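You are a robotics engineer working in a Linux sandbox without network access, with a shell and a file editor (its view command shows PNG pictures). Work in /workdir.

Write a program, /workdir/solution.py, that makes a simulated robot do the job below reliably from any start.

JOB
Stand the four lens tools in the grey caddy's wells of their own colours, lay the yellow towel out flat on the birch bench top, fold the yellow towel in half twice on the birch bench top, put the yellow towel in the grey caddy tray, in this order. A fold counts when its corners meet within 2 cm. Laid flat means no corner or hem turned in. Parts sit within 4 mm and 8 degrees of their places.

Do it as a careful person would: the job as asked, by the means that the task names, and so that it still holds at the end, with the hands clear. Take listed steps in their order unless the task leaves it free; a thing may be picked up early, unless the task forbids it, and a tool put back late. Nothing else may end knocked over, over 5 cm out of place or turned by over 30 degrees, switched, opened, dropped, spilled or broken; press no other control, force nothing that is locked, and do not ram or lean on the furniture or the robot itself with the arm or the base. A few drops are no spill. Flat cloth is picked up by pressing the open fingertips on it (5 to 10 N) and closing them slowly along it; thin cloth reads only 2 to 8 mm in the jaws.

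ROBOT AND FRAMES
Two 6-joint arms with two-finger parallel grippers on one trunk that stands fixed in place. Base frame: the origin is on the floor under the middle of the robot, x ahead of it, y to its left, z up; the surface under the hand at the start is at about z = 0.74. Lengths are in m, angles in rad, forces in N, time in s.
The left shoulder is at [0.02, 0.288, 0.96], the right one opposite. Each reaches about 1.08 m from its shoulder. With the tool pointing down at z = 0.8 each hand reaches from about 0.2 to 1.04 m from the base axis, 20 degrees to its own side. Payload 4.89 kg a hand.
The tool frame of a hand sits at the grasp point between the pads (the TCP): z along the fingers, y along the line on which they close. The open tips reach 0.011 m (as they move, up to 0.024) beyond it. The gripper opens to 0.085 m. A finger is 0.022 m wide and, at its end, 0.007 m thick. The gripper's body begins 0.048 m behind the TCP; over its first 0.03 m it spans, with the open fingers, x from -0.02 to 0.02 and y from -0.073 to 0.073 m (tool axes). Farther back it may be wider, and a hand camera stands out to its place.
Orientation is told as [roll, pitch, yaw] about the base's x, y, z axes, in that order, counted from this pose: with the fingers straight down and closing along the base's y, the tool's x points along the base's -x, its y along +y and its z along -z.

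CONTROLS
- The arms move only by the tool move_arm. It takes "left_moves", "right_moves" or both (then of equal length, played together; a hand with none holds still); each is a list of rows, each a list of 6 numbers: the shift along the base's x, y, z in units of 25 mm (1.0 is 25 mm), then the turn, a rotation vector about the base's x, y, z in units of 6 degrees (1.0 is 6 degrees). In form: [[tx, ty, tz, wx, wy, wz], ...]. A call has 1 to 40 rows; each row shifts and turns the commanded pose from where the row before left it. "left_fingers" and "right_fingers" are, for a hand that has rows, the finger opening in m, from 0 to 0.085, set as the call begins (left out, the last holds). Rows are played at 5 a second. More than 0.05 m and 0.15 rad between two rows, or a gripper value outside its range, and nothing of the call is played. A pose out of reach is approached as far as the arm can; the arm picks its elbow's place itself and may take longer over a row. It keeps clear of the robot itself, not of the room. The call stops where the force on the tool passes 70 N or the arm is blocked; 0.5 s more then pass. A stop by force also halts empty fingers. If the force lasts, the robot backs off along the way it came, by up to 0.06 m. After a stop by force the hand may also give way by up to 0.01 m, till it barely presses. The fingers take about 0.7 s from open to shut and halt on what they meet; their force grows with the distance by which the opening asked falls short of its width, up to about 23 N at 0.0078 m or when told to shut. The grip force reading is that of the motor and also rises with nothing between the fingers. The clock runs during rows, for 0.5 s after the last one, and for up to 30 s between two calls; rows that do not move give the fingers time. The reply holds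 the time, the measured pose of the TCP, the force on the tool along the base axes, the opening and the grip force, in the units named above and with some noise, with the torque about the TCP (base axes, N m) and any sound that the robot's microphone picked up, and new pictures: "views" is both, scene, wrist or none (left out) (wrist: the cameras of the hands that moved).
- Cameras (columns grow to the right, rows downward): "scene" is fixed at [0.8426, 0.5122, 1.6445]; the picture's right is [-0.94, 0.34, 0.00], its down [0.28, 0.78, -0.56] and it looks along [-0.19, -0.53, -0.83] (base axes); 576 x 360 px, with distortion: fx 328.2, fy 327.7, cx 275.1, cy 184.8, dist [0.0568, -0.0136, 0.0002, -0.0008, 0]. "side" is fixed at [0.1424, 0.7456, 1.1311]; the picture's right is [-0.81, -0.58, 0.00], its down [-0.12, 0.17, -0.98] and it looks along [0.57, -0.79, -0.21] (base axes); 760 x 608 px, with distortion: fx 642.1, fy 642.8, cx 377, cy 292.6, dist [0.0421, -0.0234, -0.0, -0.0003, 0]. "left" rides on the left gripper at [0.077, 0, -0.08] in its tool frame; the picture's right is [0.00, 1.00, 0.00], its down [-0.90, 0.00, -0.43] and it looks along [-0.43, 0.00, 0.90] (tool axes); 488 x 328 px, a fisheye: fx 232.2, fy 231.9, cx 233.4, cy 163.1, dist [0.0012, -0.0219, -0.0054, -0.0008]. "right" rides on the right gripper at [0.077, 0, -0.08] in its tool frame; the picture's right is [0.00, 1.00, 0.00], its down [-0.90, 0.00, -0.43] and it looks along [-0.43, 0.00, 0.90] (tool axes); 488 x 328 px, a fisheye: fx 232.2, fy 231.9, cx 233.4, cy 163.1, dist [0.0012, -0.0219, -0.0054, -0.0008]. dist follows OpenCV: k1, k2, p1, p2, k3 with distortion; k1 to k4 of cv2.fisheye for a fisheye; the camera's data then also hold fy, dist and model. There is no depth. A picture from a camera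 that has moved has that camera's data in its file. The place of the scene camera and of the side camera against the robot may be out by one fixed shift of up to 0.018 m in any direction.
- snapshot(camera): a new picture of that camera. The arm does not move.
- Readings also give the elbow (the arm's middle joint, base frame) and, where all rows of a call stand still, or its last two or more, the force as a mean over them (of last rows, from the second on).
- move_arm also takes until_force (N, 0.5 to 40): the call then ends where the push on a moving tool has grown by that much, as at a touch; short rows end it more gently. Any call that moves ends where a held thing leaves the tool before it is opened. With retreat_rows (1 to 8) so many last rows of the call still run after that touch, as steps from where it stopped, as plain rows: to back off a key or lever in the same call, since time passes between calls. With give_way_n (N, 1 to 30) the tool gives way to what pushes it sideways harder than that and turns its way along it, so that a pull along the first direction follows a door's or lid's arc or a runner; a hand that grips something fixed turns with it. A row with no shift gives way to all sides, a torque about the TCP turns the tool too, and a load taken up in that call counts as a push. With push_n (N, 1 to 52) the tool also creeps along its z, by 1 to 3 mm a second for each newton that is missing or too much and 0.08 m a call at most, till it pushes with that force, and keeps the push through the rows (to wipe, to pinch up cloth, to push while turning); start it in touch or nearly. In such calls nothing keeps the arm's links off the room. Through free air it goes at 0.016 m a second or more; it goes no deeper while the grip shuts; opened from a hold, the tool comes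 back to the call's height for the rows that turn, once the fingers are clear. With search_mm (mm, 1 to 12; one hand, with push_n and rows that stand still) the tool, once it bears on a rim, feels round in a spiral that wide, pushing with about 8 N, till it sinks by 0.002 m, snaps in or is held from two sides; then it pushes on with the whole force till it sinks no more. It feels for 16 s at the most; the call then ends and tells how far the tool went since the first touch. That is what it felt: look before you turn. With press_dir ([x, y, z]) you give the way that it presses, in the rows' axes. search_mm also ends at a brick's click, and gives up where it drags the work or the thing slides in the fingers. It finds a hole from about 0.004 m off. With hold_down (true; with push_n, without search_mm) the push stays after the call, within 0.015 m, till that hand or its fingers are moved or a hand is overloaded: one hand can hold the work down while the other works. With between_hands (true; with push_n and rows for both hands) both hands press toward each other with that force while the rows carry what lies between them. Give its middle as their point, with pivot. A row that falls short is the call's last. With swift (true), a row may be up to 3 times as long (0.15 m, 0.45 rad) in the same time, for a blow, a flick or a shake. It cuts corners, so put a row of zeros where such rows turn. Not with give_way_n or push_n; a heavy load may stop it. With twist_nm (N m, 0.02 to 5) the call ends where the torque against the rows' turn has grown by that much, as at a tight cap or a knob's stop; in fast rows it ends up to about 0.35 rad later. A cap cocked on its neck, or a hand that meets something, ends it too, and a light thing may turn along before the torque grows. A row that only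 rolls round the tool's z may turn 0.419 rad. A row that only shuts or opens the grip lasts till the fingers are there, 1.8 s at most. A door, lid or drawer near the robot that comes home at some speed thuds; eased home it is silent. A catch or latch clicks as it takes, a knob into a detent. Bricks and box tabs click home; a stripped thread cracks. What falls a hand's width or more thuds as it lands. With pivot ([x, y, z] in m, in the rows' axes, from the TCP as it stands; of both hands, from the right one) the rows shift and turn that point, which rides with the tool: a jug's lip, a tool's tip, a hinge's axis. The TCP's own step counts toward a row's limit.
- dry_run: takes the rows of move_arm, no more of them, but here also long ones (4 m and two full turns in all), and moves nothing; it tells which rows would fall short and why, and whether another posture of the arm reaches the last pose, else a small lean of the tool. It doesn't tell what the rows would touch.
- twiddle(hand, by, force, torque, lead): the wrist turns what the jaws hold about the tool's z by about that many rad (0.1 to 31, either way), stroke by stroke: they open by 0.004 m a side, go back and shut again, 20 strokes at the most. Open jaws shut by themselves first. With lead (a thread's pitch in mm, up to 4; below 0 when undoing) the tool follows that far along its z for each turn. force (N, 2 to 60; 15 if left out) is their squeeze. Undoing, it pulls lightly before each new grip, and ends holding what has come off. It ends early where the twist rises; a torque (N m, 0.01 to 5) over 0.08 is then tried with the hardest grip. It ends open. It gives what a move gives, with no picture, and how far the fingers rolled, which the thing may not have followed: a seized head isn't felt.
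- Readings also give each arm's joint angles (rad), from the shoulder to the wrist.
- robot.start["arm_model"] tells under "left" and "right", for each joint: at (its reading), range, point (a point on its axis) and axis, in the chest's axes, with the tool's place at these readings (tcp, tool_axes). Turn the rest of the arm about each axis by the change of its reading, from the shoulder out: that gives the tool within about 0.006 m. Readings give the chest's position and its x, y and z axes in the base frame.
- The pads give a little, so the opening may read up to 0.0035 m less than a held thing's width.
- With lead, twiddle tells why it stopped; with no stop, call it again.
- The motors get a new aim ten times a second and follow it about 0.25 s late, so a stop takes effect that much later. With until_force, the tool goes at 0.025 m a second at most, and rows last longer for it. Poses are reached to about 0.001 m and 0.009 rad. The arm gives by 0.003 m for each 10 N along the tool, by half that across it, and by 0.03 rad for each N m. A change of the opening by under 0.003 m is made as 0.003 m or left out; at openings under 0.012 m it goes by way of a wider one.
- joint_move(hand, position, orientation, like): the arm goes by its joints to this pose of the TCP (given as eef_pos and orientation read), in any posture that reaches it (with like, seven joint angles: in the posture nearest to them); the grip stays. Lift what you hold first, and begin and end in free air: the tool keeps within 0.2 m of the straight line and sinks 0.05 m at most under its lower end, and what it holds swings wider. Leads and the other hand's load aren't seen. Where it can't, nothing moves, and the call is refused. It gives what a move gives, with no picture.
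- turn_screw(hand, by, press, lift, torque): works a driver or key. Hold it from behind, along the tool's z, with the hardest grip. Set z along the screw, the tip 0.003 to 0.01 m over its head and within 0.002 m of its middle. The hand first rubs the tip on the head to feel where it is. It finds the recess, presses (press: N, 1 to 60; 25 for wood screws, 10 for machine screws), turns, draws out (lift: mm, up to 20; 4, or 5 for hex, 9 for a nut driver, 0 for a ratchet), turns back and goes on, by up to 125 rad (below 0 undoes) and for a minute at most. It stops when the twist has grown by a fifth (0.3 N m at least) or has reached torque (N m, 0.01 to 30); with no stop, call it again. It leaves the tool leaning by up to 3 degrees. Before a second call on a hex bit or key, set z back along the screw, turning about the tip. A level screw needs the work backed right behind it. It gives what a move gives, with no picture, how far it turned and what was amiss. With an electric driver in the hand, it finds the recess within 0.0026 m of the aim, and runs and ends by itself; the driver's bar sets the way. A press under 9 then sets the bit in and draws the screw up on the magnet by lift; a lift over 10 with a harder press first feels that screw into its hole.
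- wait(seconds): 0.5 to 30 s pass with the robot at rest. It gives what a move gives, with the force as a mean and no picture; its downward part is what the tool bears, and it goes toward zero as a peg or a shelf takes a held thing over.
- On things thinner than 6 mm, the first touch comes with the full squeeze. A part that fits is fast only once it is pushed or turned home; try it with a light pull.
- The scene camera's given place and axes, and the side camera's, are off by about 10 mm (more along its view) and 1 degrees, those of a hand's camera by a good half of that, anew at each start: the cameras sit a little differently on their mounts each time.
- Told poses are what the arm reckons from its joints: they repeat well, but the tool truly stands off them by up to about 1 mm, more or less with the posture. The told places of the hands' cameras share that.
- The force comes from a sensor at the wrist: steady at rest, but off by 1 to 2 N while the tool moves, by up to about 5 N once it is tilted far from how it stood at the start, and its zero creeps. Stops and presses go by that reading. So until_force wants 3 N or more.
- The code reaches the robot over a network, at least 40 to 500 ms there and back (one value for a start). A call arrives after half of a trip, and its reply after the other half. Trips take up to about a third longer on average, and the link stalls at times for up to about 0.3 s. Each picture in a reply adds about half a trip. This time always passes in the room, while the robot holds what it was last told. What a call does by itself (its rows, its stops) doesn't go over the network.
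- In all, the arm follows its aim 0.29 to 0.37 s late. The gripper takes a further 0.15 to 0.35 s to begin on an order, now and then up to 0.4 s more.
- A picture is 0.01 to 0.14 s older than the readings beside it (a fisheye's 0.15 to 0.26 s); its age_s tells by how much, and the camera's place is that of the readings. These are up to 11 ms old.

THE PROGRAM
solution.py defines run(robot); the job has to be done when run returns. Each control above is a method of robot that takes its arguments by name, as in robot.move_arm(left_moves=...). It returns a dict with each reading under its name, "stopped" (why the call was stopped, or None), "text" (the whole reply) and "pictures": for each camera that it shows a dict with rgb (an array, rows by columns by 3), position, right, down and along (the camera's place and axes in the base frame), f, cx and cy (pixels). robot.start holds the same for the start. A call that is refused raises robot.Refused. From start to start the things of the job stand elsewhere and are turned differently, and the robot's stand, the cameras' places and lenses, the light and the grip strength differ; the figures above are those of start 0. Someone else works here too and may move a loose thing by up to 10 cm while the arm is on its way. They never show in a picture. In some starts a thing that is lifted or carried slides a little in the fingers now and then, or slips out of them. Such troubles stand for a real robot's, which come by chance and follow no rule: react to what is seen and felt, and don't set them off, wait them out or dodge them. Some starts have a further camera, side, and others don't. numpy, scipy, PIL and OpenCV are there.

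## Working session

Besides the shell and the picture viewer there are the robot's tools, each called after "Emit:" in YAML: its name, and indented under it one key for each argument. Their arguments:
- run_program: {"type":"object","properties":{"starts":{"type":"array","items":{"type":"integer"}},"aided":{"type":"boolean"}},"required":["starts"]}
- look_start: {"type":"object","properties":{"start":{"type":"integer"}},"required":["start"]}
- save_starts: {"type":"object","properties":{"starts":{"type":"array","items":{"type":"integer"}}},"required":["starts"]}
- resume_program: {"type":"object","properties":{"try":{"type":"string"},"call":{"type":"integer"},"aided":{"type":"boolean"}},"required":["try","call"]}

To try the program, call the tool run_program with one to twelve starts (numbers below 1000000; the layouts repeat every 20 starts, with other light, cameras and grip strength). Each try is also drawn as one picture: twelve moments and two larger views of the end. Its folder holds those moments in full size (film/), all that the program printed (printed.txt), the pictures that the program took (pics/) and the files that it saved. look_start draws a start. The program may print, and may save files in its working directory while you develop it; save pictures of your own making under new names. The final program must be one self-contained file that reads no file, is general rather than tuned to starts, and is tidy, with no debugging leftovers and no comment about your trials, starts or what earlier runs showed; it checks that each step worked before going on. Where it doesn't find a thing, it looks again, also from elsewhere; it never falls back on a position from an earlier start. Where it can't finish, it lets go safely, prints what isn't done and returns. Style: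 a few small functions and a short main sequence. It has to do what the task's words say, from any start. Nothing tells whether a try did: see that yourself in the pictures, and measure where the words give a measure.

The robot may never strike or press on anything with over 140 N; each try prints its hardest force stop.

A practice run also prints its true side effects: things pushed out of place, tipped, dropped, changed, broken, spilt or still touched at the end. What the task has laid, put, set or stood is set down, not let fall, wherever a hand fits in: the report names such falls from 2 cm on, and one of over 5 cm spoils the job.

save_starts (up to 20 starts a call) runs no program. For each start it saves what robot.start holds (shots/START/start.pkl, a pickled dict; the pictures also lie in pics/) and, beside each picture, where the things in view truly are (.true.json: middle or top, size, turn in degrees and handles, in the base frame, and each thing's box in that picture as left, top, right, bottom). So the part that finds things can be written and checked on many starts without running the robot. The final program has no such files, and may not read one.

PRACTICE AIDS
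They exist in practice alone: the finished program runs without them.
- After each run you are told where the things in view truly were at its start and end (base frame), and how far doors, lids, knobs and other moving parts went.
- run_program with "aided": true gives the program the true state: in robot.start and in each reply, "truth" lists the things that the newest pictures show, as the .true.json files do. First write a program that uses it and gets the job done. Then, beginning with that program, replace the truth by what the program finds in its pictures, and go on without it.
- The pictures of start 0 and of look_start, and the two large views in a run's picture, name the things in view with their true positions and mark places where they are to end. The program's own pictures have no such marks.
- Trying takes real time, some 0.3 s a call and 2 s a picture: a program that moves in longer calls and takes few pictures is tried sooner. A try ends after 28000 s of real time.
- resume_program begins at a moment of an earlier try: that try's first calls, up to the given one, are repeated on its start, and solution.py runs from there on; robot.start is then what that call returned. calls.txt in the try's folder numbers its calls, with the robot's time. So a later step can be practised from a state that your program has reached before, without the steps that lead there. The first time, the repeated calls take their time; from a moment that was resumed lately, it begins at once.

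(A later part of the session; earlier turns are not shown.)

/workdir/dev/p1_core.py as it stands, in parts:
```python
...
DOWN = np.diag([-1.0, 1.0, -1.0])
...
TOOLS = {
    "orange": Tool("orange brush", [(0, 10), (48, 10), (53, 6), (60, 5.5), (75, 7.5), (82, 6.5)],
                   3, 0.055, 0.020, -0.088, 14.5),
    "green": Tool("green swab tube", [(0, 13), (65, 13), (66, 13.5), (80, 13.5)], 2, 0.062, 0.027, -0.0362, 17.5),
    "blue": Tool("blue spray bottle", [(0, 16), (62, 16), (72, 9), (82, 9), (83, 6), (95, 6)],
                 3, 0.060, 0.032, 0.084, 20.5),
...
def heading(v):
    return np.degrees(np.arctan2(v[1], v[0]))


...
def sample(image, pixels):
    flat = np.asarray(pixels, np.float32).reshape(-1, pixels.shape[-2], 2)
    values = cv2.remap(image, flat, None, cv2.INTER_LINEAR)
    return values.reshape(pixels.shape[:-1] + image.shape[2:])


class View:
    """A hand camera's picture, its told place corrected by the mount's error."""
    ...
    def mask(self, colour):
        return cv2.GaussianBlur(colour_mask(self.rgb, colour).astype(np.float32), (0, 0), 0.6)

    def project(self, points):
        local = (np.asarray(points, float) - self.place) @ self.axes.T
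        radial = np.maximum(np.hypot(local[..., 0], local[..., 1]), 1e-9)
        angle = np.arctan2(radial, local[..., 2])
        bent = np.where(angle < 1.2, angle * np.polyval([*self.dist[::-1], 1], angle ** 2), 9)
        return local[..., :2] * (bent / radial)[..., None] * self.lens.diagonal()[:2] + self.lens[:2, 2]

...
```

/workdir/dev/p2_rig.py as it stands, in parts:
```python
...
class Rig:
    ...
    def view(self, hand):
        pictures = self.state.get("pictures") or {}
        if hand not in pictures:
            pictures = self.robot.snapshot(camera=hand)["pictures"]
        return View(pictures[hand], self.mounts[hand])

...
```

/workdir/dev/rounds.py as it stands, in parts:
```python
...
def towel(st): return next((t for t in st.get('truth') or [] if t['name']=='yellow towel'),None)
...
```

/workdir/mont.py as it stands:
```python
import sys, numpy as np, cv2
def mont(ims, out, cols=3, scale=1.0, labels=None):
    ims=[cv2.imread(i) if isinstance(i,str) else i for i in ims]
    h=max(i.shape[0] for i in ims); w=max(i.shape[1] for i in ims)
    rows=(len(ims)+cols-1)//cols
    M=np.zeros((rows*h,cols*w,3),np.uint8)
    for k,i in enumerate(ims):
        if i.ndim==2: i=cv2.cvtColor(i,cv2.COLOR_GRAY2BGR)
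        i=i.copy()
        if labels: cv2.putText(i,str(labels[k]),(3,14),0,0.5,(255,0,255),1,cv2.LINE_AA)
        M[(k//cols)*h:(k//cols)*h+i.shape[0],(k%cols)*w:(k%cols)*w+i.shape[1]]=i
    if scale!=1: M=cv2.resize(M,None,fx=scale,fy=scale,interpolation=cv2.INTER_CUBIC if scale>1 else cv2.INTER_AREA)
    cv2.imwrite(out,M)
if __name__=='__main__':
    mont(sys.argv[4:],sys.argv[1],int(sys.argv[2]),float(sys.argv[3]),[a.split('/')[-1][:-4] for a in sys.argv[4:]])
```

```bash
cd /workdir; ls runs; cat dev/rounds.py dev/show.py dev/zoom.py; ls runs/008_start22 runs/008_start22/film | head -50; nproc; free -g
```

```text
002_start0
003_start0
003_start1
003_start2
003_start3
003_start4
003_start5
004_start13
004_start7
004_start8
005_start0
005_start1
005_start2
005_start3
005_start5
005_start7
005_start8
005_start9
006_start8
007_start8
008_start20
008_start21
008_start22
008_start23
008_start24
008_start25
008_start26
008_start27
008_start28
008_start29
008_start30
008_start31
009_start8
010_start8
011_start8
012_start8
013_start8
014_start8
015_start8
016_start8
017_start8
018_start8
import sys,pickle,glob; sys.path.insert(0,'..')
from mont import *
dbg=print; keep=lambda *a,**k:None
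exec(''.join(open(f).read() for f in 'p1_core.py p2_rig.py p3_tools.py p4_cloth.py'.split()))
def topdown(v,c,half=0.26,res=0.002,z=0.003):
    a=np.arange(half,-half,-res); X,Y=np.meshgrid(c[0]+a,c[1]+a,indexing='ij')
    im=sample(np.ascontiguousarray(v.picture['rgb'][...,::-1]),v.project(np.dstack([X,Y,np.full(X.shape,TABLE+z)]))).copy()
    f=lambda p:(int(round((c[1]+half-p[1])/res)),int(round((c[0]+half-p[0])/res)))
    return im,f
def towel(st): return next((t for t in st.get('truth') or [] if t['name']=='yellow towel'),None)
def panels(run,half=0.23,res=0.002):
    L=pickle.load(open(run+'/log.pkl','rb')); out=[]; lab=[]; last=None
    m=[e for e in L if e['tag']=='mounts'][0]
    for e in L:
        if e['tag']=='pic' and 'left' in e['st']['pictures']: last=e
        if e['tag']=='plan':
            v=View(last['st']['pictures']['left'],m['mounts']['left']); o=e['outline']
            im,f=topdown(v,(o.max(0)+o.min(0))/2,half,res)
            t=towel(last['st'])
            if t:
                for k,p in enumerate(t['own_corners']): cv2.circle(im,f(p),3,(0,0,255),1)
            for h,p in e['plans'].items():
                d=(p['rotation']@[0,p['opening']/2,0])[:2]; cv2.line(im,f(p['xy']-d),f(p['xy']+d),(255,0,0) if h=='left' else (0,140,0),2)
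            out.append(im); lab.append('%s #%d %.2f/%.2f'%(run.split('start')[-1],last['n'],area(o)/TOWEL**2,t['lies_open'] if t else 0))
    return out,lab
if __name__=='__main__':
    runs=sorted(glob.glob('../runs/%s_start*'%sys.argv[1]),key=lambda r:int(r.split('start')[-1].split('_')[0]))
    if len(sys.argv)>2: runs=[r for r in runs if r.split('start')[-1] in sys.argv[2].split(',')]
    P=[panels(r) for r in runs]; P=[p for p in P if p[0]]; n=min(8,max(len(p[0]) for p in P)); ims=[];labs=[]
    for o,l in P:
        pad=(-len(o))%n; ims+=o+[np.zeros((9,9,3),np.uint8)]*pad; labs+=l+['']*pad
    mont(ims,'/tmp/a.png',n,float(sys.argv[3]) if len(sys.argv)>3 else 0.85,labs)
import sys,pickle; sys.path.insert(0,'..')
from mont import *
# show.py cols scale run:cam:n1,n2 ...
ims=[];lab=[]
for a in sys.argv[3:]:
    run,cam,ns=a.split(':'); ns=[int(n) for n in ns.split(',')] if '-' not in ns else range(int(ns.split('-')[0]),int(ns.split('-')[1])+1)
    r,s=run.split('.')
    for e in pickle.load(open(f'../runs/{r}_start{s}/log.pkl','rb')):
        if e['tag']=='pic' and e['n'] in ns:
            for c in cam.split(','):
                if c in e['st']['pictures']:
                    im=e['st']['pictures'][c]['rgb'][...,::-1]
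                    ims.append(cv2.resize(im,(488,int(488*im.shape[0]/im.shape[1]))) if im.shape[1]!=488 else im); lab.append(f"{s} #{e['n']} {c[0]}")
mont(ims,'/tmp/a.png',int(sys.argv[1]),float(sys.argv[2]),lab)
import sys,pickle; sys.path.insert(0,'..')
from mont import *
# zoom.py cols scale run:cam:n1,n2 ... (crop round the fingertips)
ims=[];lab=[]
for a in sys.argv[3:]:
    run,cam,ns=a.split(':'); ns=[int(n) for n in ns.split(',')] if '-' not in ns else range(int(ns.split('-')[0]),int(ns.split('-')[1])+1)
    r,s=run.split('.')
    for e in pickle.load(open(f'../runs/{r}_start{s}/log.pkl','rb')):
        if e['tag']=='pic' and e['n'] in ns:
            for c in cam.split(','):
                if c in e['st']['pictures']:
                    im=e['st']['pictures'][c]['rgb'][...,::-1][140:260,160:310]
                    im=(255*(im/255.)**0.7).astype(np.uint8)
                    ims.append(cv2.resize(im,None,fx=float(sys.argv[2]),fy=float(sys.argv[2]),interpolation=cv2.INTER_CUBIC)); lab.append(f"{s} #{e['n']} {c[0]}")
mont(ims,'/tmp/a.png',int(sys.argv[1]),1,lab)
runs/008_start22:
calls.txt
dbg.txt
film
film.png
log.pkl
pics
printed.txt
solution.py

runs/008_start22/film:
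00_0s.png
01_21s.png
02_32s.png
03_51s.png
04_63s.png
05_82s.png
06_94s.png
07_111s.png
08_123s.png
09_145s.png
10_164s.png
11_189s.png
2
               total        used        free      shared  buff/cache   available
Mem:               3           0           2           0           1           3
Swap:              0           0           0
```

View /workdir/start0/pics/000_scene.png

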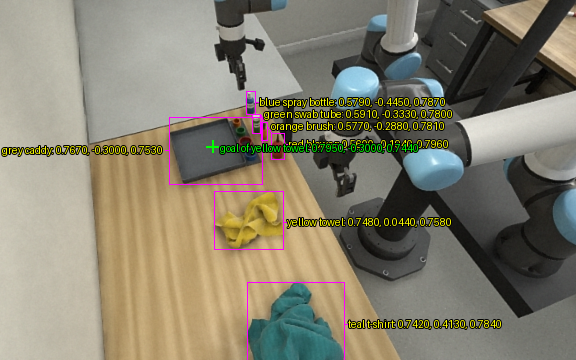

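```bash
cd /workdir/dev; python3 rounds.py 008 20,21,24,25,26,27,28,30,31 0.8; grep -h "ROUND" ../runs/008_start2[0145]/dbg.txt | cut -c1-100
```

```text
ROUND cover 0.25 False [0.114, 0.2124, 0.1404, 0.1656] [111, 113, 95, 118] {'opening': [0.042, 0.024
ROUND cover 0.64 False [0.2772, 0.2371, 0.2343, 0.2137] [100, 98, 119, 117] {'opening': [0.024, 0.04
ROUND cover 0.88 False [0.2849, 0.2932, 0.2701, 0.2928] [127, 101, 120, 91] {'opening': [0.042, 0.03
ROUND cover 0.98 False [0.3103, 0.3047, 0.3039, 0.2814] [96, 106, 82, 121] {'opening': [0.042, 0.032
ROUND cover 0.99 False [0.3043, 0.301, 0.3066, 0.2912] [130, 95, 117, 98] {'opening': [0.042, 0.024]
ROUND cover 0.98 False [0.3087, 0.3033, 0.3015, 0.2808] [103, 102, 88, 140] {'opening': [0.042, 0.03
ROUND cover 1.01 False [0.3133, 0.305, 0.308, 0.2976] [111, 92, 113, 94] {'opening': [0.024, 0.042],
ROUND cover 0.98 False [0.3099, 0.2938, 0.2993, 0.2958] [100, 109, 77, 117] {'opening': [0.024, 0.03
ROUND cover 0.26 False [0.1384, 0.1835, 0.099, 0.164] [121, 116, 116, 158] {'opening': [0.042, 0.032
ROUND cover 0.67 False [0.2934, 0.2298, 0.2525, 0.186] [103, 131, 129, 116] {'opening': [0.032, 0.03
ROUND cover 0.98 False [0.3052, 0.2812, 0.2948, 0.297] [106, 101, 133, 104] {'opening': [0.024, 0.02
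ROUND cover 0.99 False [0.2996, 0.2887, 0.3064, 0.3049] [91, 158, 101, 95] {'opening': [0.042, 0.024
ROUND cover 0.72 False [0.2706, 0.2864, 0.1836, 0.2785] [116, 166, 102, 173] {'opening': [0.042, 0.0
ROUND cover 0.71 False [0.296, 0.1837, 0.2922, 0.2811] [158, 99, 178, 79] {'opening': [0.032, 0.042]
ROUND cover 0.77 False [0.2918, 0.2293, 0.2756, 0.2703] [103, 126, 121, 106] {'opening': [0.032, 0.0
ROUND cover 0.98 False [0.302, 0.3011, 0.3001, 0.2932] [138, 94, 109, 97] {'opening': [0.032, 0.024]
ROUND cover 0.27 False [0.1279, 0.1996, 0.112, 0.1654] [137, 76, 114, 149] {'opening': [0.042, 0.042
ROUND cover 0.72 False [0.2753, 0.2501, 0.2577, 0.2626] [90, 104, 109, 85] {'opening': [0.032, 0.032
ROUND cover 0.88 False [0.2613, 0.3049, 0.2752, 0.2896] [139, 102, 93, 106] {'opening': [0.032, 0.03
ROUND cover 0.99 True [0.3109, 0.3057, 0.2988, 0.3054] [88, 92, 108, 92] {'opening': [0.024, 0.024],
ROUND cover 0.90 False [0.3059, 0.2758, 0.312, 0.2692] [118, 102, 93, 96] {'opening': [0.032, 0.042]
ROUND cover 1.00 False [0.312, 0.3069, 0.3046, 0.2833] [100, 97, 100, 139] {'opening': [0.042, 0.042
ROUND cover 0.76 False [0.3188, 0.2269, 0.312, 0.2372] [96, 90, 97, 97] {'opening': [0.042, 0.032], 
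ROUND cover 0.80 False [0.3125, 0.2456, 0.3075, 0.2438] [93, 99, 98, 98] {'opening': [0.024, 0.024],
ROUND cover 0.26 False [0.1216, 0.1772, 0.1407, 0.1526] [182, 88, 105, 128] {'opening': [0.024, 0.04
ROUND cover 0.83 False [0.3066, 0.2355, 0.288, 0.3028] [98, 105, 107, 87] {'opening': [0.032, 0.042]
ROUND cover 0.84 False [0.3016, 0.2399, 0.2979, 0.2924] [112, 104, 107, 78] {'opening': [0.042, 0.02
ROUND cover 0.99 False [0.3071, 0.3056, 0.3036, 0.2954] [97, 104, 102, 104] {'opening': [0.042, 0.04
ROUND cover 0.94 False [0.3164, 0.2873, 0.3066, 0.2864] [93, 98, 103, 98] {'opening': [0.032, 0.042]
ROUND cover 0.88 False [0.3105, 0.276, 0.308, 0.2616] [101, 103, 95, 100] {'opening': [0.024, 0.024]
ROUND cover 0.30 False [0.1049, 0.2506, 0.0545, 0.2793] [106, 108, 179, 111] {'opening': [0.032, 0.0
ROUND cover 0.47 False [0.1627, 0.369, 0.162, 0.1902] [171, 81, 72, 178] {'opening': [0.042, 0.032],
```

View /tmp/a.png

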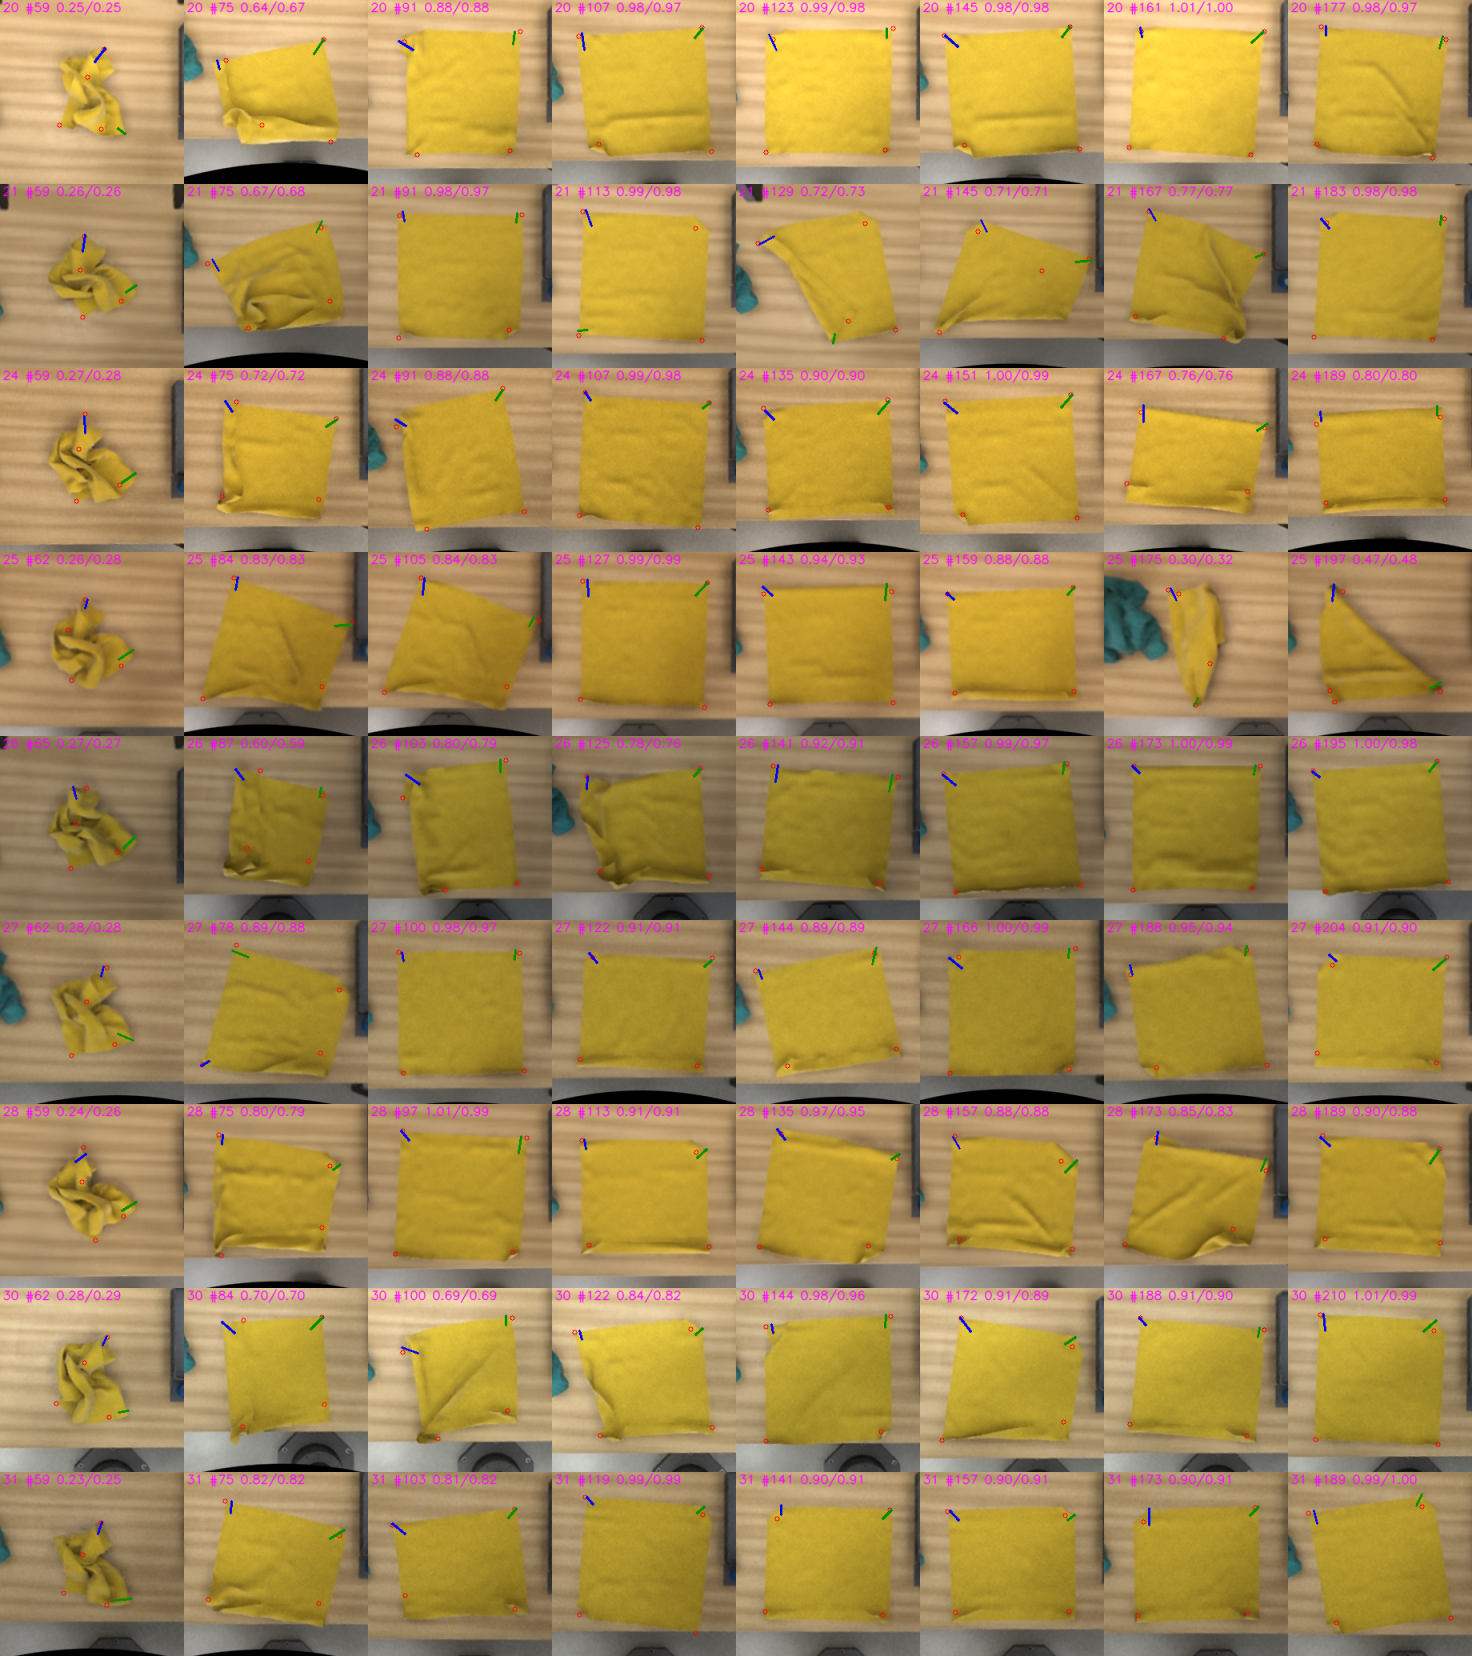

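```bash
cd /workdir/runs; for r in 011 012 013 014 015 016 017 018; do echo == $r; tail -1 ${r}_start8/solution.py >/dev/null; grep -A8 "^def run" ${r}_start8/solution.py | grep -E "xfold|xmove" | head -3; grep -E "SHOT|push_n" ${r}_start8/dbg.txt | cut -c1-170 | tail -4; grep towel ${r}_start8/dbg.txt | tail -1; grep -A3 "fingers': 0.0, " ${r}_start8/dbg.txt | grep "^#" | tail -1 | cut -c1-150; done
```

```text
== 011
    xfold1(rig, spot, 0.04)
    xfold2(rig, spot, 0.07, 0.06, 10)
SHOT fold1 [5, 314, 5, 307, 312, 309]
#17 t=291.4 r=133 3 R [0.7728, 0.1827, 0.7935] [2, -2, 0] F[-0.4, -0.3, 0.7] w0.0605/0 {'push_n': 10, 'press_dir': [0, 0, -1]}
#18 t=293.6 r=138 3 R [0.7729, 0.1828, 0.7851] [2, -2, 0] F[-0.3, -0.2, -0.5] w0.0000/28 {'push_n': 10, 'press_dir': [0, 0, -1], 'views': 'wrist', 'right_fingers': 0.0}
SHOT fold2 [5, 314, 5, 307, 312, 309]
      towel [[0.846, 0.339, 0.742], [0.842, 0.341, 0.741], [0.844, 0.027, 0.741], [0.846, 0.032, 0.741]] 0.756 0.5
#6 t=265.3 r=55 2 L [0.789, 0.3171, 0.7822] [0, 0, -90] F[-0.2, -0.3, -0.3] w0.0024/35 R [0.7921, 0.0526, 0.7804] [0, 0, 91] F[-0.1, 0.3, -0.6] w0.002
== 012
    xfold2(rig, spot, 0.07, 0.06, 10, "left")
SHOT fold1 [5, 314, 5, 307, 312, 309]
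#5 t=291.4 r=13 3 L [0.7746, 0.1852, 0.7609] [0, 0, 0] F[-0.7, 0.1, 3.7] w0.0605/0 {'push_n': 10, 'press_dir': [0, 0, -1]}
#6 t=295.1 r=27 3 L [0.7756, 0.1847, 0.7664] [0, 0, 0] F[0.4, -1.8, 9.1] w0.0057/26 {'push_n': 10, 'press_dir': [0, 0, -1], 'views': 'wrist', 'left_fingers': 0.0}
SHOT fold2 [19, 6, 23, 18, 20, 27]
      towel [[0.845, 0.228, 0.744], [0.835, 0.244, 0.743], [0.83, 0.241, 0.741], [0.83, 0.218, 0.741]] 0.769 0.26
== 013
    xfold2(rig, spot, 0.13, 0.04, 10, "left")
#4 t=289.8 r=10 3 L [0.7152, 0.1846, 0.7644] [0, 0, 0] F[-2.7, 0.5, 9.2] w0.0405/1 {'push_n': 10, 'press_dir': [0, 0, -1]}
#5 t=296.0 r=31 3 L [0.7161, 0.1833, 0.7662] [0, 0, 0] F[0.5, -1.8, 10.2] w0.0065/9 {'push_n': 10, 'press_dir': [0, 0, -1], 'views': 'wrist', 'left_fingers': 0.0}
SHOT fold2 [39, 20, 16, 33, 42, 29]
      towel [[0.773, 0.217, 0.741], [0.75, 0.185, 0.741], [0.767, 0.175, 0.741], [0.779, 0.185, 0.741]] 0.78 0.22
== 014
    xfold2(rig, spot, 0.095, 0.032, 10, "left")
#4 t=289.8 r=18 3 L [0.75, 0.1844, 0.765] [0, 0, 0] F[-3.7, 0.7, 12.8] w0.0324/2 {'push_n': 10, 'press_dir': [0, 0, -1]}
#5 t=296.0 r=50 3 L [0.75, 0.1845, 0.7661] [0, -1, 0] F[0.2, -0.1, 10.4] w0.0065/4 {'push_n': 10, 'press_dir': [0, 0, -1], 'views': 'wrist', 'left_fingers': 0.0}
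SHOT fold2 [5, 313, 5, 305, 310, 308]
      towel [[0.845, 0.337, 0.742], [0.841, 0.34, 0.741], [0.844, 0.027, 0.741], [0.845, 0.032, 0.741]] 0.756 0.5
== 015
    xfold2(rig, spot, 0.065, 0.082, 10, "left")
#3 t=287.6 r=10 3 L [0.7798, 0.1848, 0.7593] [0, 0, 0] F[-0.3, 0.0, -0.4] w0.0824/0 {'push_n': 10, 'press_dir': [0, 0, -1]}
#4 t=293.8 r=45 3 L [0.7812, 0.1835, 0.7662] [0, 0, 0] F[-0.2, -2.5, 10.0] w0.0041/12 {'push_n': 10, 'press_dir': [0, 0, -1], 'views': 'wrist', 'left_fingers': 0.0}
      towel [[0.851, 0.226, 0.744], [0.849, 0.224, 0.743], [0.838, 0.224, 0.741], [0.847, 0.206, 0.744]] 0.778 0.26
== 016
    xfold2(rig, spot, 0.05, 0.065, 16, "left")
#3 t=287.6 r=12 3 L [0.7952, 0.1845, 0.7592] [0, 0, 0] F[-3.3, 0.4, 11.0] w0.0664/3 {'push_n': 16, 'press_dir': [0, 0, -1]}
#4 t=291.6 r=44 3 L [0.7966, 0.1827, 0.7662] [0, 0, 0] F[1.0, -3.9, 16.3] w0.0100/32 {'push_n': 16, 'press_dir': [0, 0, -1], 'views': 'wrist', 'left_fingers': 0.0}
      towel [[0.886, 0.204, 0.741], [0.824, 0.313, 0.741], [0.788, 0.071, 0.741], [0.821, 0.238, 0.75]] 0.809 0.28
== 017
    xmove(rig, "left", (fr.xy + nr.xy) / 2 - [0, 0.004], -90, 0.055, 0.135)
#4 t=317.6 r=15 3 L [0.7792, 0.0842, 0.7635] [0, 0, 0] F[-1.0, -0.3, 1.9] w0.0551/0 {'push_n': 8, 'press_dir': [0, 0, -1]}
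#5 t=320.9 r=36 3 L [0.7798, 0.0845, 0.7674] [0, 0, 0] F[-0.3, 0.8, 8.2] w0.0097/31 {'push_n': 8, 'press_dir': [0, 0, -1], 'views': 'wrist', 'left_fingers': 0.0}
SHOT [9, 4, 42, 53, 12, 46]
      towel [[0.86, 0.198, 0.742], [0.852, 0.195, 0.742], [0.85, 0.192, 0.741], [0.824, 0.159, 0.747]] 0.769 0.26
== 018
    xmove(rig, "left", np.array([0.851, 0.226]), 45, 0.06, 0.19)
#4 t=317.9 r=20 3 L [0.8334, 0.2084, 0.763] [0, 0, -45] F[-0.8, 0.3, 2.8] w0.0605/1 {'push_n': 8, 'press_dir': [0, 0, -1]}
#5 t=321.3 r=48 3 L [0.8331, 0.2076, 0.768] [0, 0, -45] F[-1.0, -1.5, 7.5] w0.0035/35 {'push_n': 8, 'press_dir': [0, 0, -1], 'views': 'wrist', 'left_fingers': 0.0}
SHOT [6, 67, 23, 92, 70, 89]
      towel [[0.86, 0.234, 0.741], [0.865, 0.231, 0.741], [0.86, 0.164, 0.742], [0.865, 0.142, 0.745]] 0.772 0.29
```

```bash
cd /workdir/dev; cat > t3.py <<'EOF'
from rounds import *
def quadrangle(outline):
    box = cv2.boxPoints(cv2.minAreaRect(outline.astype(np.float32)))
    box = box[np.argsort([(90 - heading(corner - box.mean(axis=0))) % 360 for corner in box])]
    ends = [np.linalg.norm(outline - corner, axis=1).argmin() for corner in box]
    lines = []
    for start, end in zip(np.roll(ends, -1), ends):
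        hem = np.roll(outline, -start, axis=0)[:(end - start) % len(outline) + 1]
        hem = hem[len(hem) // 8:len(hem) - len(hem) // 8]
        normal = np.linalg.svd(hem - hem.mean(axis=0))[2][1]
        lines.append(np.r_[normal, -normal @ hem.mean(axis=0)])
    meets = np.cross(np.roll(lines, 1, axis=0), lines)
    return meets[:, :2] / meets[:, 2:]
rows=[]
for run in sorted(glob.glob('../runs/00[58]_start*')):
    L=pickle.load(open(run+'/log.pkl','rb'))
    for e in L:
        if e['tag']=='pic' and 'left' in e['st']['pictures']: last=e
        if e['tag']=='plan' and 'outline' in e:
            t=towel(last['st']); o=e['outline']
            if not t or t['lies_open']<0.95: continue
            q=quadrangle(o); tc=np.array(t['own_corners']); tc=tc[[np.linalg.norm(tc[:,:2]-c,axis=1).argmin() for c in q]]
            gaps=np.array([np.linalg.norm(o-c,axis=1).min() for c in q]); sd=np.linalg.norm(q-np.roll(q,-1,0),axis=1)
            ts=np.linalg.norm(tc-np.roll(tc,-1,0),axis=1)
            dev=max(abs(cv2.pointPolygonTest(q.astype(np.float32),(float(p[0]),float(p[1])),True)) for p in o)
            r=lambda a:np.round(1000*np.array(a)).astype(int).tolist()
            rows.append((-ts.min(),'%s #%d open %.2f true sides %s z %s | sides %s gaps %s err %s dev %d dxy %s'%(run[8:],last['n'],t['lies_open'],r(ts),r(tc[:,2]-0.74),r(sd),r(gaps),r(np.linalg.norm(tc[:,:2]-q,axis=1)),1000*dev,r(np.median(q-tc[:,:2],axis=0)))))
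for _,s in sorted(rows): print(s)
EOF
python3 t3.py
```

```text
008_start26 #195 open 0.98 true sides [311, 304, 308, 304] z [1, 1, 16, 13] | sides [318, 310, 317, 307] gaps [4, 6, 6, 5] err [3, 4, 8, 8] dev 5 dxy [-4, 0]
008_start26 #173 open 0.99 true sides [317, 307, 298, 310] z [1, 1, 12, 8] | sides [320, 307, 314, 307] gaps [3, 6, 8, 2] err [3, 1, 13, 3] dev 5 dxy [0, 1]
008_start26 #157 open 0.97 true sides [310, 306, 316, 298] z [1, 1, 13, 16] | sides [317, 309, 319, 297] gaps [5, 7, 2, 0] err [2, 5, 4, 2] dev 4 dxy [0, 0]
008_start24 #107 open 0.98 true sides [310, 313, 298, 309] z [8, 7, 2, 16] | sides [314, 313, 312, 305] gaps [3, 1, 9, 7] err [8, 2, 10, 5] dev 6 dxy [-2, 2]
008_start25 #127 open 0.99 true sides [313, 311, 310, 296] z [1, 1, 3, 16] | sides [318, 313, 308, 306] gaps [4, 8, 4, 9] err [2, 4, 1, 9] dev 7 dxy [1, 0]
008_start31 #119 open 0.99 true sides [297, 296, 294, 295] z [1, 1, 1, 13] | sides [318, 314, 311, 305] gaps [8, 20, 10, 18] err [4, 32, 11, 10] dev 13 dxy [3, -7]
008_start27 #100 open 0.97 true sides [302, 293, 302, 302] z [1, 21, 17, 12] | sides [310, 304, 313, 311] gaps [9, 6, 5, 8] err [4, 7, 7, 14] dev 6 dxy [-2, 2]
008_start20 #161 open 1.00 true sides [308, 310, 304, 292] z [1, 1, 10, 13] | sides [318, 315, 314, 308] gaps [11, 3, 8, 1] err [19, 2, 11, 2] dev 8 dxy [-2, 1]
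008_start27 #166 open 0.99 true sides [293, 301, 298, 291] z [1, 1, 1, 12] | sides [317, 310, 316, 313] gaps [18, 8, 17, 5] err [29, 2, 20, 8] dev 13 dxy [-5, 0]
008_start28 #97 open 0.99 true sides [310, 290, 294, 310] z [1, 2, 22, 13] | sides [317, 308, 317, 316] gaps [3, 6, 23, 5] err [6, 3, 29, 9] dev 18 dxy [-5, 1]
008_start20 #177 open 0.97 true sides [314, 299, 289, 294] z [1, 1, 20, 21] | sides [320, 300, 306, 315] gaps [7, 7, 1, 15] err [2, 5, 8, 23] dev 10 dxy [1, -1]
008_start30 #144 open 0.96 true sides [312, 291, 288, 287] z [4, 1, 19, 15] | sides [305, 312, 323, 307] gaps [8, 6, 24, 11] err [10, 4, 34, 12] dev 18 dxy [-3, -2]
008_start21 #183 open 0.98 true sides [295, 304, 296, 287] z [1, 11, 12, 1] | sides [316, 303, 309, 312] gaps [20, 5, 7, 3] err [33, 8, 12, 4] dev 14 dxy [2, -3]
008_start24 #151 open 0.99 true sides [314, 309, 285, 287] z [6, 7, 10, 18] | sides [316, 312, 311, 311] gaps [4, 2, 4, 24] err [1, 2, 7, 34] dev 17 dxy [-2, -1]
008_start30 #210 open 0.99 true sides [287, 284, 307, 311] z [1, 1, 12, 2] | sides [318, 314, 314, 312] gaps [5, 23, 4, 3] err [2, 41, 5, 4] dev 15 dxy [1, -1]
008_start31 #189 open 1.00 true sides [284, 287, 287, 284] z [5, 1, 3, 17] | sides [316, 309, 313, 311] gaps [6, 23, 4, 21] err [1, 43, 7, 36] dev 15 dxy [3, -3]
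008_start20 #123 open 0.98 true sides [301, 305, 299, 283] z [1, 1, 11, 9] | sides [316, 311, 314, 306] gaps [18, 4, 9, 3] err [30, 3, 16, 2] dev 13 dxy [-1, 2]
008_start21 #113 open 0.98 true sides [285, 281, 307, 310] z [9, 1, 13, 2] | sides [314, 313, 313, 305] gaps [2, 23, 6, 3] err [3, 45, 6, 5] dev 16 dxy [2, -4]
008_start20 #145 open 0.98 true sides [314, 307, 288, 280] z [1, 1, 15, 3] | sides [317, 307, 314, 307] gaps [5, 5, 2, 28] err [3, 4, 3, 43] dev 20 dxy [-3, 1]
008_start21 #91 open 0.97 true sides [306, 290, 276, 305] z [11, 1, 16, 8] | sides [317, 310, 305, 309] gaps [8, 6, 26, 9] err [9, 6, 38, 3] dev 18 dxy [0, -2]
008_start20 #107 open 0.97 true sides [308, 312, 284, 274] z [13, 1, 4, 6] | sides [318, 307, 309, 303] gaps [2, 7, 1, 23] err [5, 6, 3, 41] dev 16 dxy [-1, 2]
008_start28 #135 open 0.95 true sides [298, 231, 271, 288] z [1, 1, 7, 15] | sides [320, 288, 314, 320] gaps [18, 5, 30, 10] err [26, 15, 62, 16] dev 21 dxy [0, 1]
```

```bash
cd /workdir/runs; for r in 008_start2[0-5]; do echo == $r; grep -E "^(calibrated|pick|place|   well|   peck|   low|spot)" $r/dbg.txt | cut -c1-120 | tr '\n' '|' | sed 's/|pick/\npick/g; s/|spot/\nspot/g; s/|calib/\ncalib/g'; echo; done
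```

```text
== 008_start20
calibrated right 13 [0.0099, -0.0073, -0.0021, 0.0004, -0.0086, -0.0134, 0.6545, -0.2998, -0.0012] 0.0885 0.3685
calibrated left 9 [0.0046, 0.0095, -0.0055, 0.0018, -0.0011, -0.0096, 0.6526, -0.2998, -0.0011] 0.1072 0.2419
pick orange -60 [0.577, -0.2878] [0.0003, 0.0] 0.7630349397659302|   low [0.577, -0.2873] 0.7480790019035339|place orange -60 0.098|   well [0.0001, -0.0001] 0.8932855129241943|   peck (0, 0) 0.0013 [0.06, 0.07, 0.01]
pick green 0 [0.5912, -0.3321] [-0.0001, -0.0005] 0.3797418177127838|   low [0.5909, -0.3325] 0.43678441643714905|place green -45 0.062|   well [0.0003, 0.0001] 0.9462136626243591|   peck (0, 0) 0.0008 [0.09, 0.02, 0.01]
pick blue 0 [0.5797, -0.4441] [0.0004, -0.0001] 0.569481372833252|   low [0.5798, -0.4445] 0.5298793315887451|place blue 0 0.098|   well [0.0002, -0.0004] 0.9642364382743835|   peck (0, 0) 0.0013 [0.01, 0.09, 0.01]
pick red 0 [0.5602, -0.1933] [0.0, 0.0001] 0.8802366852760315|   low [0.5607, -0.1933] 0.8274176120758057|place red 45 0.11|   well [-0.0003, 0.0] 0.9705268740653992|   peck (0, 0) 0.0019 [0.09, 0.07, 0.02]
spot [0.705, 0.0425] [0.0505, 0.3423]|
== 008_start21
calibrated right 14 [0.0076, 0.0014, -0.0177, -0.0065, -0.0013, -0.0033, 0.7043, -0.2501, 0.0024] 0.0948 0.5734
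calibrated left 9 [0.0043, 0.0001, -0.0002, -0.0001, 0.0015, -0.0142, 0.7042, -0.2506, 0.0024] 0.0915 0.3404
pick orange 45 [0.6397, -0.2554] [-0.0003, -0.0008] 0.6818349957466125|   low [0.6395, -0.2559] 0.6977179050445557|place orange 45 0.05|   well [-0.0005, -0.0001] 0.8888548016548157|   peck (0, 0) 0.0007 [-0.1, -0.08, 0.0]
pick green -45 [0.6221, -0.3713] [-0.0003, -0.0002] 0.2326662540435791|   low [0.6217, -0.3711] 0.296823114156723|place green -45 0.098|   well [-0.0002, 0.0005] 0.9686765670776367|   peck (0, 0) 0.0007 [0.03, 0.02, -0.01]
pick blue 0 [0.6234, -0.3034] [-0.0005, -0.0004] 0.4130692780017853|   low [0.6235, -0.3032] 0.3812182545661926|place blue 0 0.05|   well [-0.0001, -0.0007] 0.9703137874603271|   peck (0, 0) 0.0015 [-0.04, -0.06, 0.0]
pick red 0 [0.6198, -0.1221] [0.0002, 0.0001] 0.8351438045501709|   low [0.6201, -0.1221] 0.7437229156494141|place red -45 0.074|   well [-0.0001, 0.0] 0.9721494913101196|   peck (0, 0) 0.0022 [-0.11, -0.1, -0.01]
spot [0.755, 0.09] [0.0507, 0.3401]|
== 008_start22
calibrated right 16 [-0.003, -0.011, -0.0014, 0.0004, 0.0045, -0.0101, 0.605, -0.1996, -0.0016] 0.088 0.7411
calibrated left 9 [0.0023, -0.0016, -0.0132, 0.0099, 0.0036, -0.004, 0.6048, -0.2009, -0.0016] 0.0711 0.5179
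pick orange 45 [0.4964, -0.1515] [0.0001, -0.0005] 0.72548907995224|   low [0.4963, -0.1513] 0.7220171689987183|place orange 45 0.05|   well [-0.0001, 0.0001] 0.9427222609519958|   peck (0, 0) 0.0015 [-0.09, 0.0, 0.01]
pick green 0 [0.5157, -0.1046] [-0.0002, 0.001] 0.29159751534461975|   low [0.5157, -0.1048] 0.3401085138320923|place green -45 0.05|   well [0.0, 0.0003] 0.9144916534423828|   peck (0, 0) 0.0222 [0.01, 0.08, 0.0]|   peck (-1, 0) 0.0011 [-0.07, 0.0, 0.01]
pick blue 0 [0.582, -0.3742] [0.0, 0.0009] 0.611727237701416|   low [0.5818, -0.374] 0.5603839159011841|place blue 0 0.098|   well [-0.0129, -0.0156] 0.0|   peck (0, 0) 0.0228 [0.0, 0.04, 0.01]|   peck (-1, 0) 0.0225 [-0.04, 0.05, -0.01]|   peck (1, 0) 0.0226 [-0.04, -0.07, 0.0]|   peck (0, -1) 0.0228 [0.04, -0.01, 0.0]|   peck (0, 1) 0.0226 [0.04, -0.03, -0.01]|   peck (-2, 0) 0.0228 [-0.08, -0.02, -0.01]|   peck (-1, -1) 0.0228 [-0.02, -0.02, 0.0]|   peck (-1, 1) 0.0227 [-0.03, 0.01, 0.0]|   peck (1, -1) 0.0227 [0.02, 0.02, 0.0]|   peck (1, 1) 0.0226 [-0.05, 0.02, 0.0]|   peck (2, 0) 0.0227 [-0.04, 0.02, 0.01]|   peck (-2, -1) 0.023 [0.0, 0.03, 0.01]|   peck (-2, 1) 0.0226 [0.0, 0.01, 0.0]|   peck (2, -1) 0.0226 [0.05, 0.04, 0.01]|   peck (2, 1) 0.023 [-0.05, -0.01, 0.01]
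pick red 0 [0.5164, -0.2438] [0.0, -0.0002] 0.902508556842804|   low [0.5165, -0.2434] 0.8512355089187622|place red -45 0.098|   well [-0.0084, -0.0124] 0.0|   peck (0, 0) -0.0024 [-0.03, -0.11, 0.01]|
== 008_start23
calibrated right 16 [0.0083, -0.0117, 0.0009, 0.0012, -0.0017, 0.0032, 0.6548, -0.1493, 0.0013] 0.092 0.4444
calibrated left 9 [0.0049, 0.0108, 0.0109, 0.0005, 0.0031, -0.0181, 0.6545, -0.1512, 0.0014] 0.096 0.7406
pick orange 30 [0.5744, -0.0987] [-0.0001, 0.0] 0.7224604487419128|   low [0.5746, -0.0991] 0.7278271317481995|place orange 30 0.05|   well [-0.0003, -0.0005] 0.931430995464325|   peck (0, 0) 0.0226 [0.07, -0.06, 0.01]|   peck (-1, 0) 0.0007 [0.03, -0.02, 0.02]
pick green -15 [0.5902, -0.2635] [-0.0003, 0.0001] 0.3716811239719391|   low [0.5899, -0.2637] 0.44414427876472473|place green -45 0.098|   well [-0.0003, 0.0] 0.956124484539032|   peck (0, 0) 0.0007 [0.09, -0.04, 0.03]
pick blue 0 [0.5674, -0.194] [0.0002, -0.0004] 0.5322069525718689|   low [0.567, -0.1943] 0.47239232063293457|place blue 0 0.05|   well [0.0, -0.0004] 0.9630297422409058|   peck (0, 0) 0.0007 [0.07, -0.02, 0.02]
pick red 0 [0.5863, -0.0224] [0.0005, -0.0] 0.8694908618927002|   low [0.5858, -0.0224] 0.8070564270019531|place red -45 0.11|   well [-0.0001, 0.0] 0.9846301078796387|   peck (0, 0) 0.0216 [-0.03, -0.06, 0.01]|   peck (-1, 0) 0.0229 [0.05, -0.01, 0.01]|   peck (1, 0) 0.0011 [0.02, -0.05, 0.01]
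spot [0.71, 0.19] [0.0552, 0.3393]|
== 008_start24
calibrated right 13 [0.0079, -0.001, 0.0096, -0.0031, -0.0015, 0.0026, 0.6546, -0.2999, 0.003] 0.1186 0.586
calibrated left 8 [0.0025, 0.0021, -0.0001, 0.0012, -0.0047, 0.0037, 0.6536, -0.3001, 0.003] 0.0956 0.449
pick orange 0 [0.5922, -0.2719] [-0.0007, -0.0001] 0.6969215869903564|   low [0.592, -0.2714] 0.6932072639465332|place orange 0 0.05|   well [-0.0007, 0.0001] 0.8834967017173767|   peck (0, 0) 0.0004 [-0.02, -0.03, 0.01]
pick green 0 [0.5507, -0.4112] [-0.001, -0.0003] 0.31112533807754517|   low [0.5502, -0.411] 0.3911932408809662|place green -45 0.098|   well [-0.0003, 0.0] 0.9630760550498962|   peck (0, 0) 0.001 [0.05, 0.07, -0.01]
pick blue 0 [0.5565, -0.3326] [0.0003, -0.0001] 0.5146983861923218|   low [0.5564, -0.3326] 0.4723389446735382|place blue 0 0.05|   well [0.0, -0.0004] 0.9795565605163574|   peck (0, 0) 0.0006 [0.12, -0.02, 0.0]
pick red 0 [0.5687, -0.1698] [-0.0001, 0.0001] 0.8641448020935059|   low [0.5692, -0.1698] 0.7738626599311829|place red -45 0.074|   well [0.0001, 0.0001] 0.9427316188812256|   peck (0, 0) 0.0028 [0.05, -0.02, -0.01]
spot [0.705, 0.04] [0.0504, 0.3399]|
== 008_start25
calibrated right 13 [-0.0004, -0.0008, -0.0024, 0.0041, -0.0019, 0.0019, 0.603, -0.3487, -0.0002] 0.1135 0.4135
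calibrated left 8 [0.018, -0.0009, -0.0006, 0.0032, 0.0004, 0.003, 0.6053, -0.3497, -0.0002] 0.0724 0.6527
pick orange 60 [0.5426, -0.3069] [-0.0011, -0.0006] 0.6877644658088684|   low [0.5428, -0.3065] 0.7011467814445496|place orange 60 0.05|   well [0.0, 0.0001] 0.8710370659828186|   peck (0, 0) 0.0233 [-0.11, -0.01, 0.02]|   peck (-1, 0) 0.0015 [-0.1, -0.07, 0.03]
pick green -15 [0.5274, -0.4194] [0.0002, 0.0005] 0.3284437954425812|   low [0.5271, -0.4197] 0.3665555715560913|place green -45 0.098|   well [-0.0002, -0.0001] 0.9801937341690063|   peck (0, 0) 0.0008 [-0.04, -0.07, 0.0]
pick blue 0 [0.4975, -0.3579] [-0.0001, 0.0] 0.4538078308105469|   low [0.4975, -0.3577] 0.4044860005378723|place blue 0 0.05|   well [-0.0002, 0.0] 0.919960618019104|   peck (0, 0) 0.0017 [-0.14, -0.01, 0.01]
pick red 0 [0.5161, -0.2385] [-0.0003, -0.0005] 0.8095372915267944|   low [0.5167, -0.2385] 0.7454276084899902|place red -45 0.062|   well [0.0001, 0.0002] 0.9179919362068176|   peck (0, 0) 0.0035 [0.0, -0.02, 0.01]
spot [0.66, -0.005] [0.057, 0.3437]|
```

```bash
cd /workdir/dev; cat > t2.py <<'EOF'
import sys,pickle,glob,time; sys.path.insert(0,'..')
dbg=print; keep=lambda *a,**k:None
exec(''.join(open(f).read() for f in 'p1_core.py p2_rig.py p3_tools.py'.split()))
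def sag(view, colour, position, rotation):
    tool = TOOLS[colour]
    top, radius = np.array(tool.profile[tool.coloured - 1]) / 1000
    sags = np.arange(0.042, -0.012, -0.0005)
    line = position + radius * rotation[:, 0] + np.outer(tool.grip_height - top + sags, rotation[:, 2])
    pale = np.convolve(sample(view.mask(colour), view.project(line)) < 0.5, np.ones(6), "valid") > 5
    return sags[pale.argmax()] if pale.any() else -0.02
rows=[];ims=[];labs=[]
for run in sorted(glob.glob('../runs/008_start*')):
    L=pickle.load(open(run+'/log.pkl','rb')); m=[e for e in L if e['tag']=='mounts'][0]
    for e in L:
        if e['tag']=='mounts': break
        if e['tag']!='pic' or 'right' not in e['st']['pictures']: continue
        st=e['st']
        if st['right_gripper_force']<10 or st['right_gripper_width']<0.01: continue
        p=np.array(st['right_eef_pos']); R=Rotation.from_euler('xyz',st['right_orientation']).as_matrix()@DOWN
        for c,t in TOOLS.items():
            tr=next((x for x in st['truth'] if x['name']==t.name),None)
            if tr and np.linalg.norm(np.array(tr['centre'][:2])-p[:2])<0.012:
                v=View(st['pictures']['right'],m['mounts']['right']); r=sag(v,c,p,R)
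                s=p[2]-t.grip_height-tr['foot_top_z'][0]
                rows.append((run[-2:],e['n'],c,s,r))
                if run[-2:] in('22','26') and (not labs or labs[-1].split()[-1]!=c or abs(s-last)>0.003):
                    ims.append(st['pictures']['right']['rgb'][120:328,130:340,::-1]); labs.append('%s %d %s'%(run[-2:],e['n'],c)); last=s
for c in TOOLS:
    R=[r for r in rows if r[2]==c]; d=np.array([r[4]-r[3] for r in R])*1e3
    print(c,len(R),'err',np.percentile(d,[0,5,25,50,75,95,100]).round(1))
print([(r[0],r[1],round(r[3]*1e3),round(r[4]*1e3)) for r in rows if r[3]>0.005][:3])
from mont import *
mont(ims,'/tmp/a.png',5,1.3,labs)
EOF
python3 t2.py
```

```text
orange 52 err [-0.7 -0.3  0.3  0.9  1.3  2.4  2.7]
green 50 err [-1.8 -1.3 -0.4  0.5 30.9 32.6 32.8]
blue 62 err [-0.   0.2  0.8  1.9 41.2 41.8 42.3]
red 50 err [-2.  -1.8 -0.9 -0.6  0.1  1.1  1.9]
[('22', 42, 22, 23), ('22', 43, 22, 23), ('22', 46, 22, 24)]
```

View /tmp/a.png

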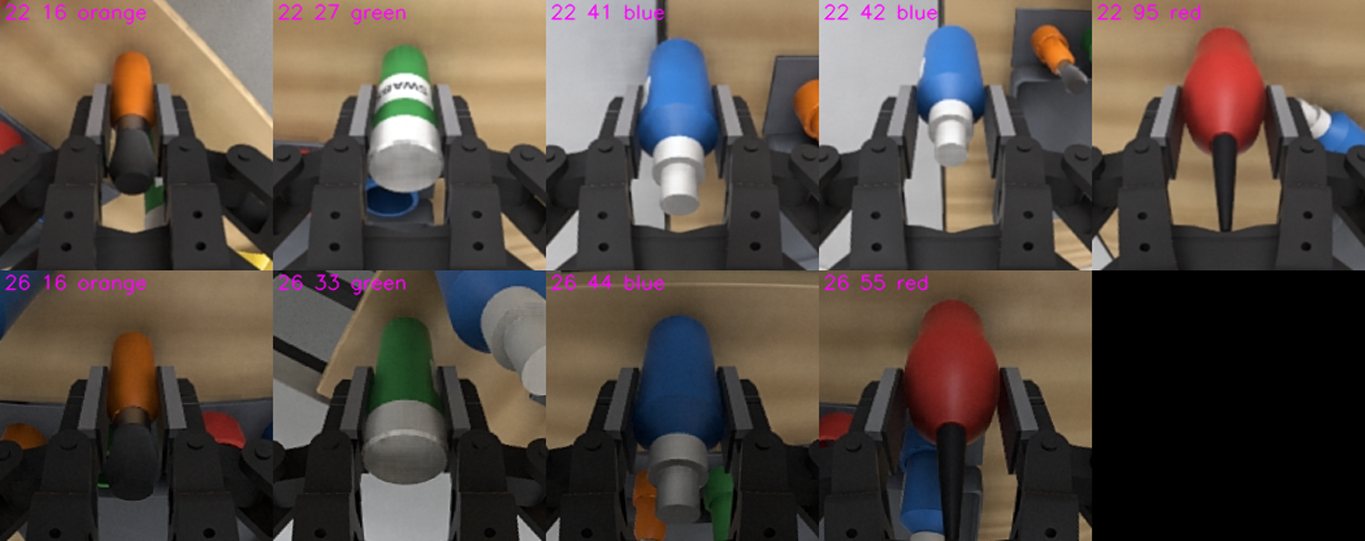

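```bash
cd /workdir/dev; python3 - <<'EOF'
s=open('t2.py').read()
a=s.index('    sags = np.arange(0.042'); b=s.index('rows=[]')
s=s[:a]+'''    sags = np.arange(-0.03, 0.046, 0.001)
    line = position + radius * rotation[:, 0] + np.outer(tool.grip_height - top + sags, rotation[:, 2])
    steps = np.correlate(sample(view.mask(colour), view.project(line)), np.r_[np.full(25, -1 / 25), np.full(7, 1 / 7)])
    global SC; SC.append(steps.max())
    return sags[25 + steps.argmax()]
SC=[]
'''+s[b:]+"\nprint(np.percentile(SC,[0,1,5,50]))\n"
open('t2.py','w').write(s)
EOF
python3 t2.py
```

```text
orange 52 err [0.5 0.9 1.4 2.2 2.4 3.4 3.7]
green 50 err [-1.1 -0.8  0.1  0.6  1.2  1.7  2.1]
blue 62 err [0.5 1.1 1.6 2.  2.8 3.4 4.4]
red 50 err [-1.2 -0.6  0.2  0.7  1.2  2.1  3.4]
[('22', 42, 22, 24), ('22', 43, 22, 25), ('22', 46, 22, 25)]
[0.95572927 0.95739376 0.96195429 0.97449714]
```

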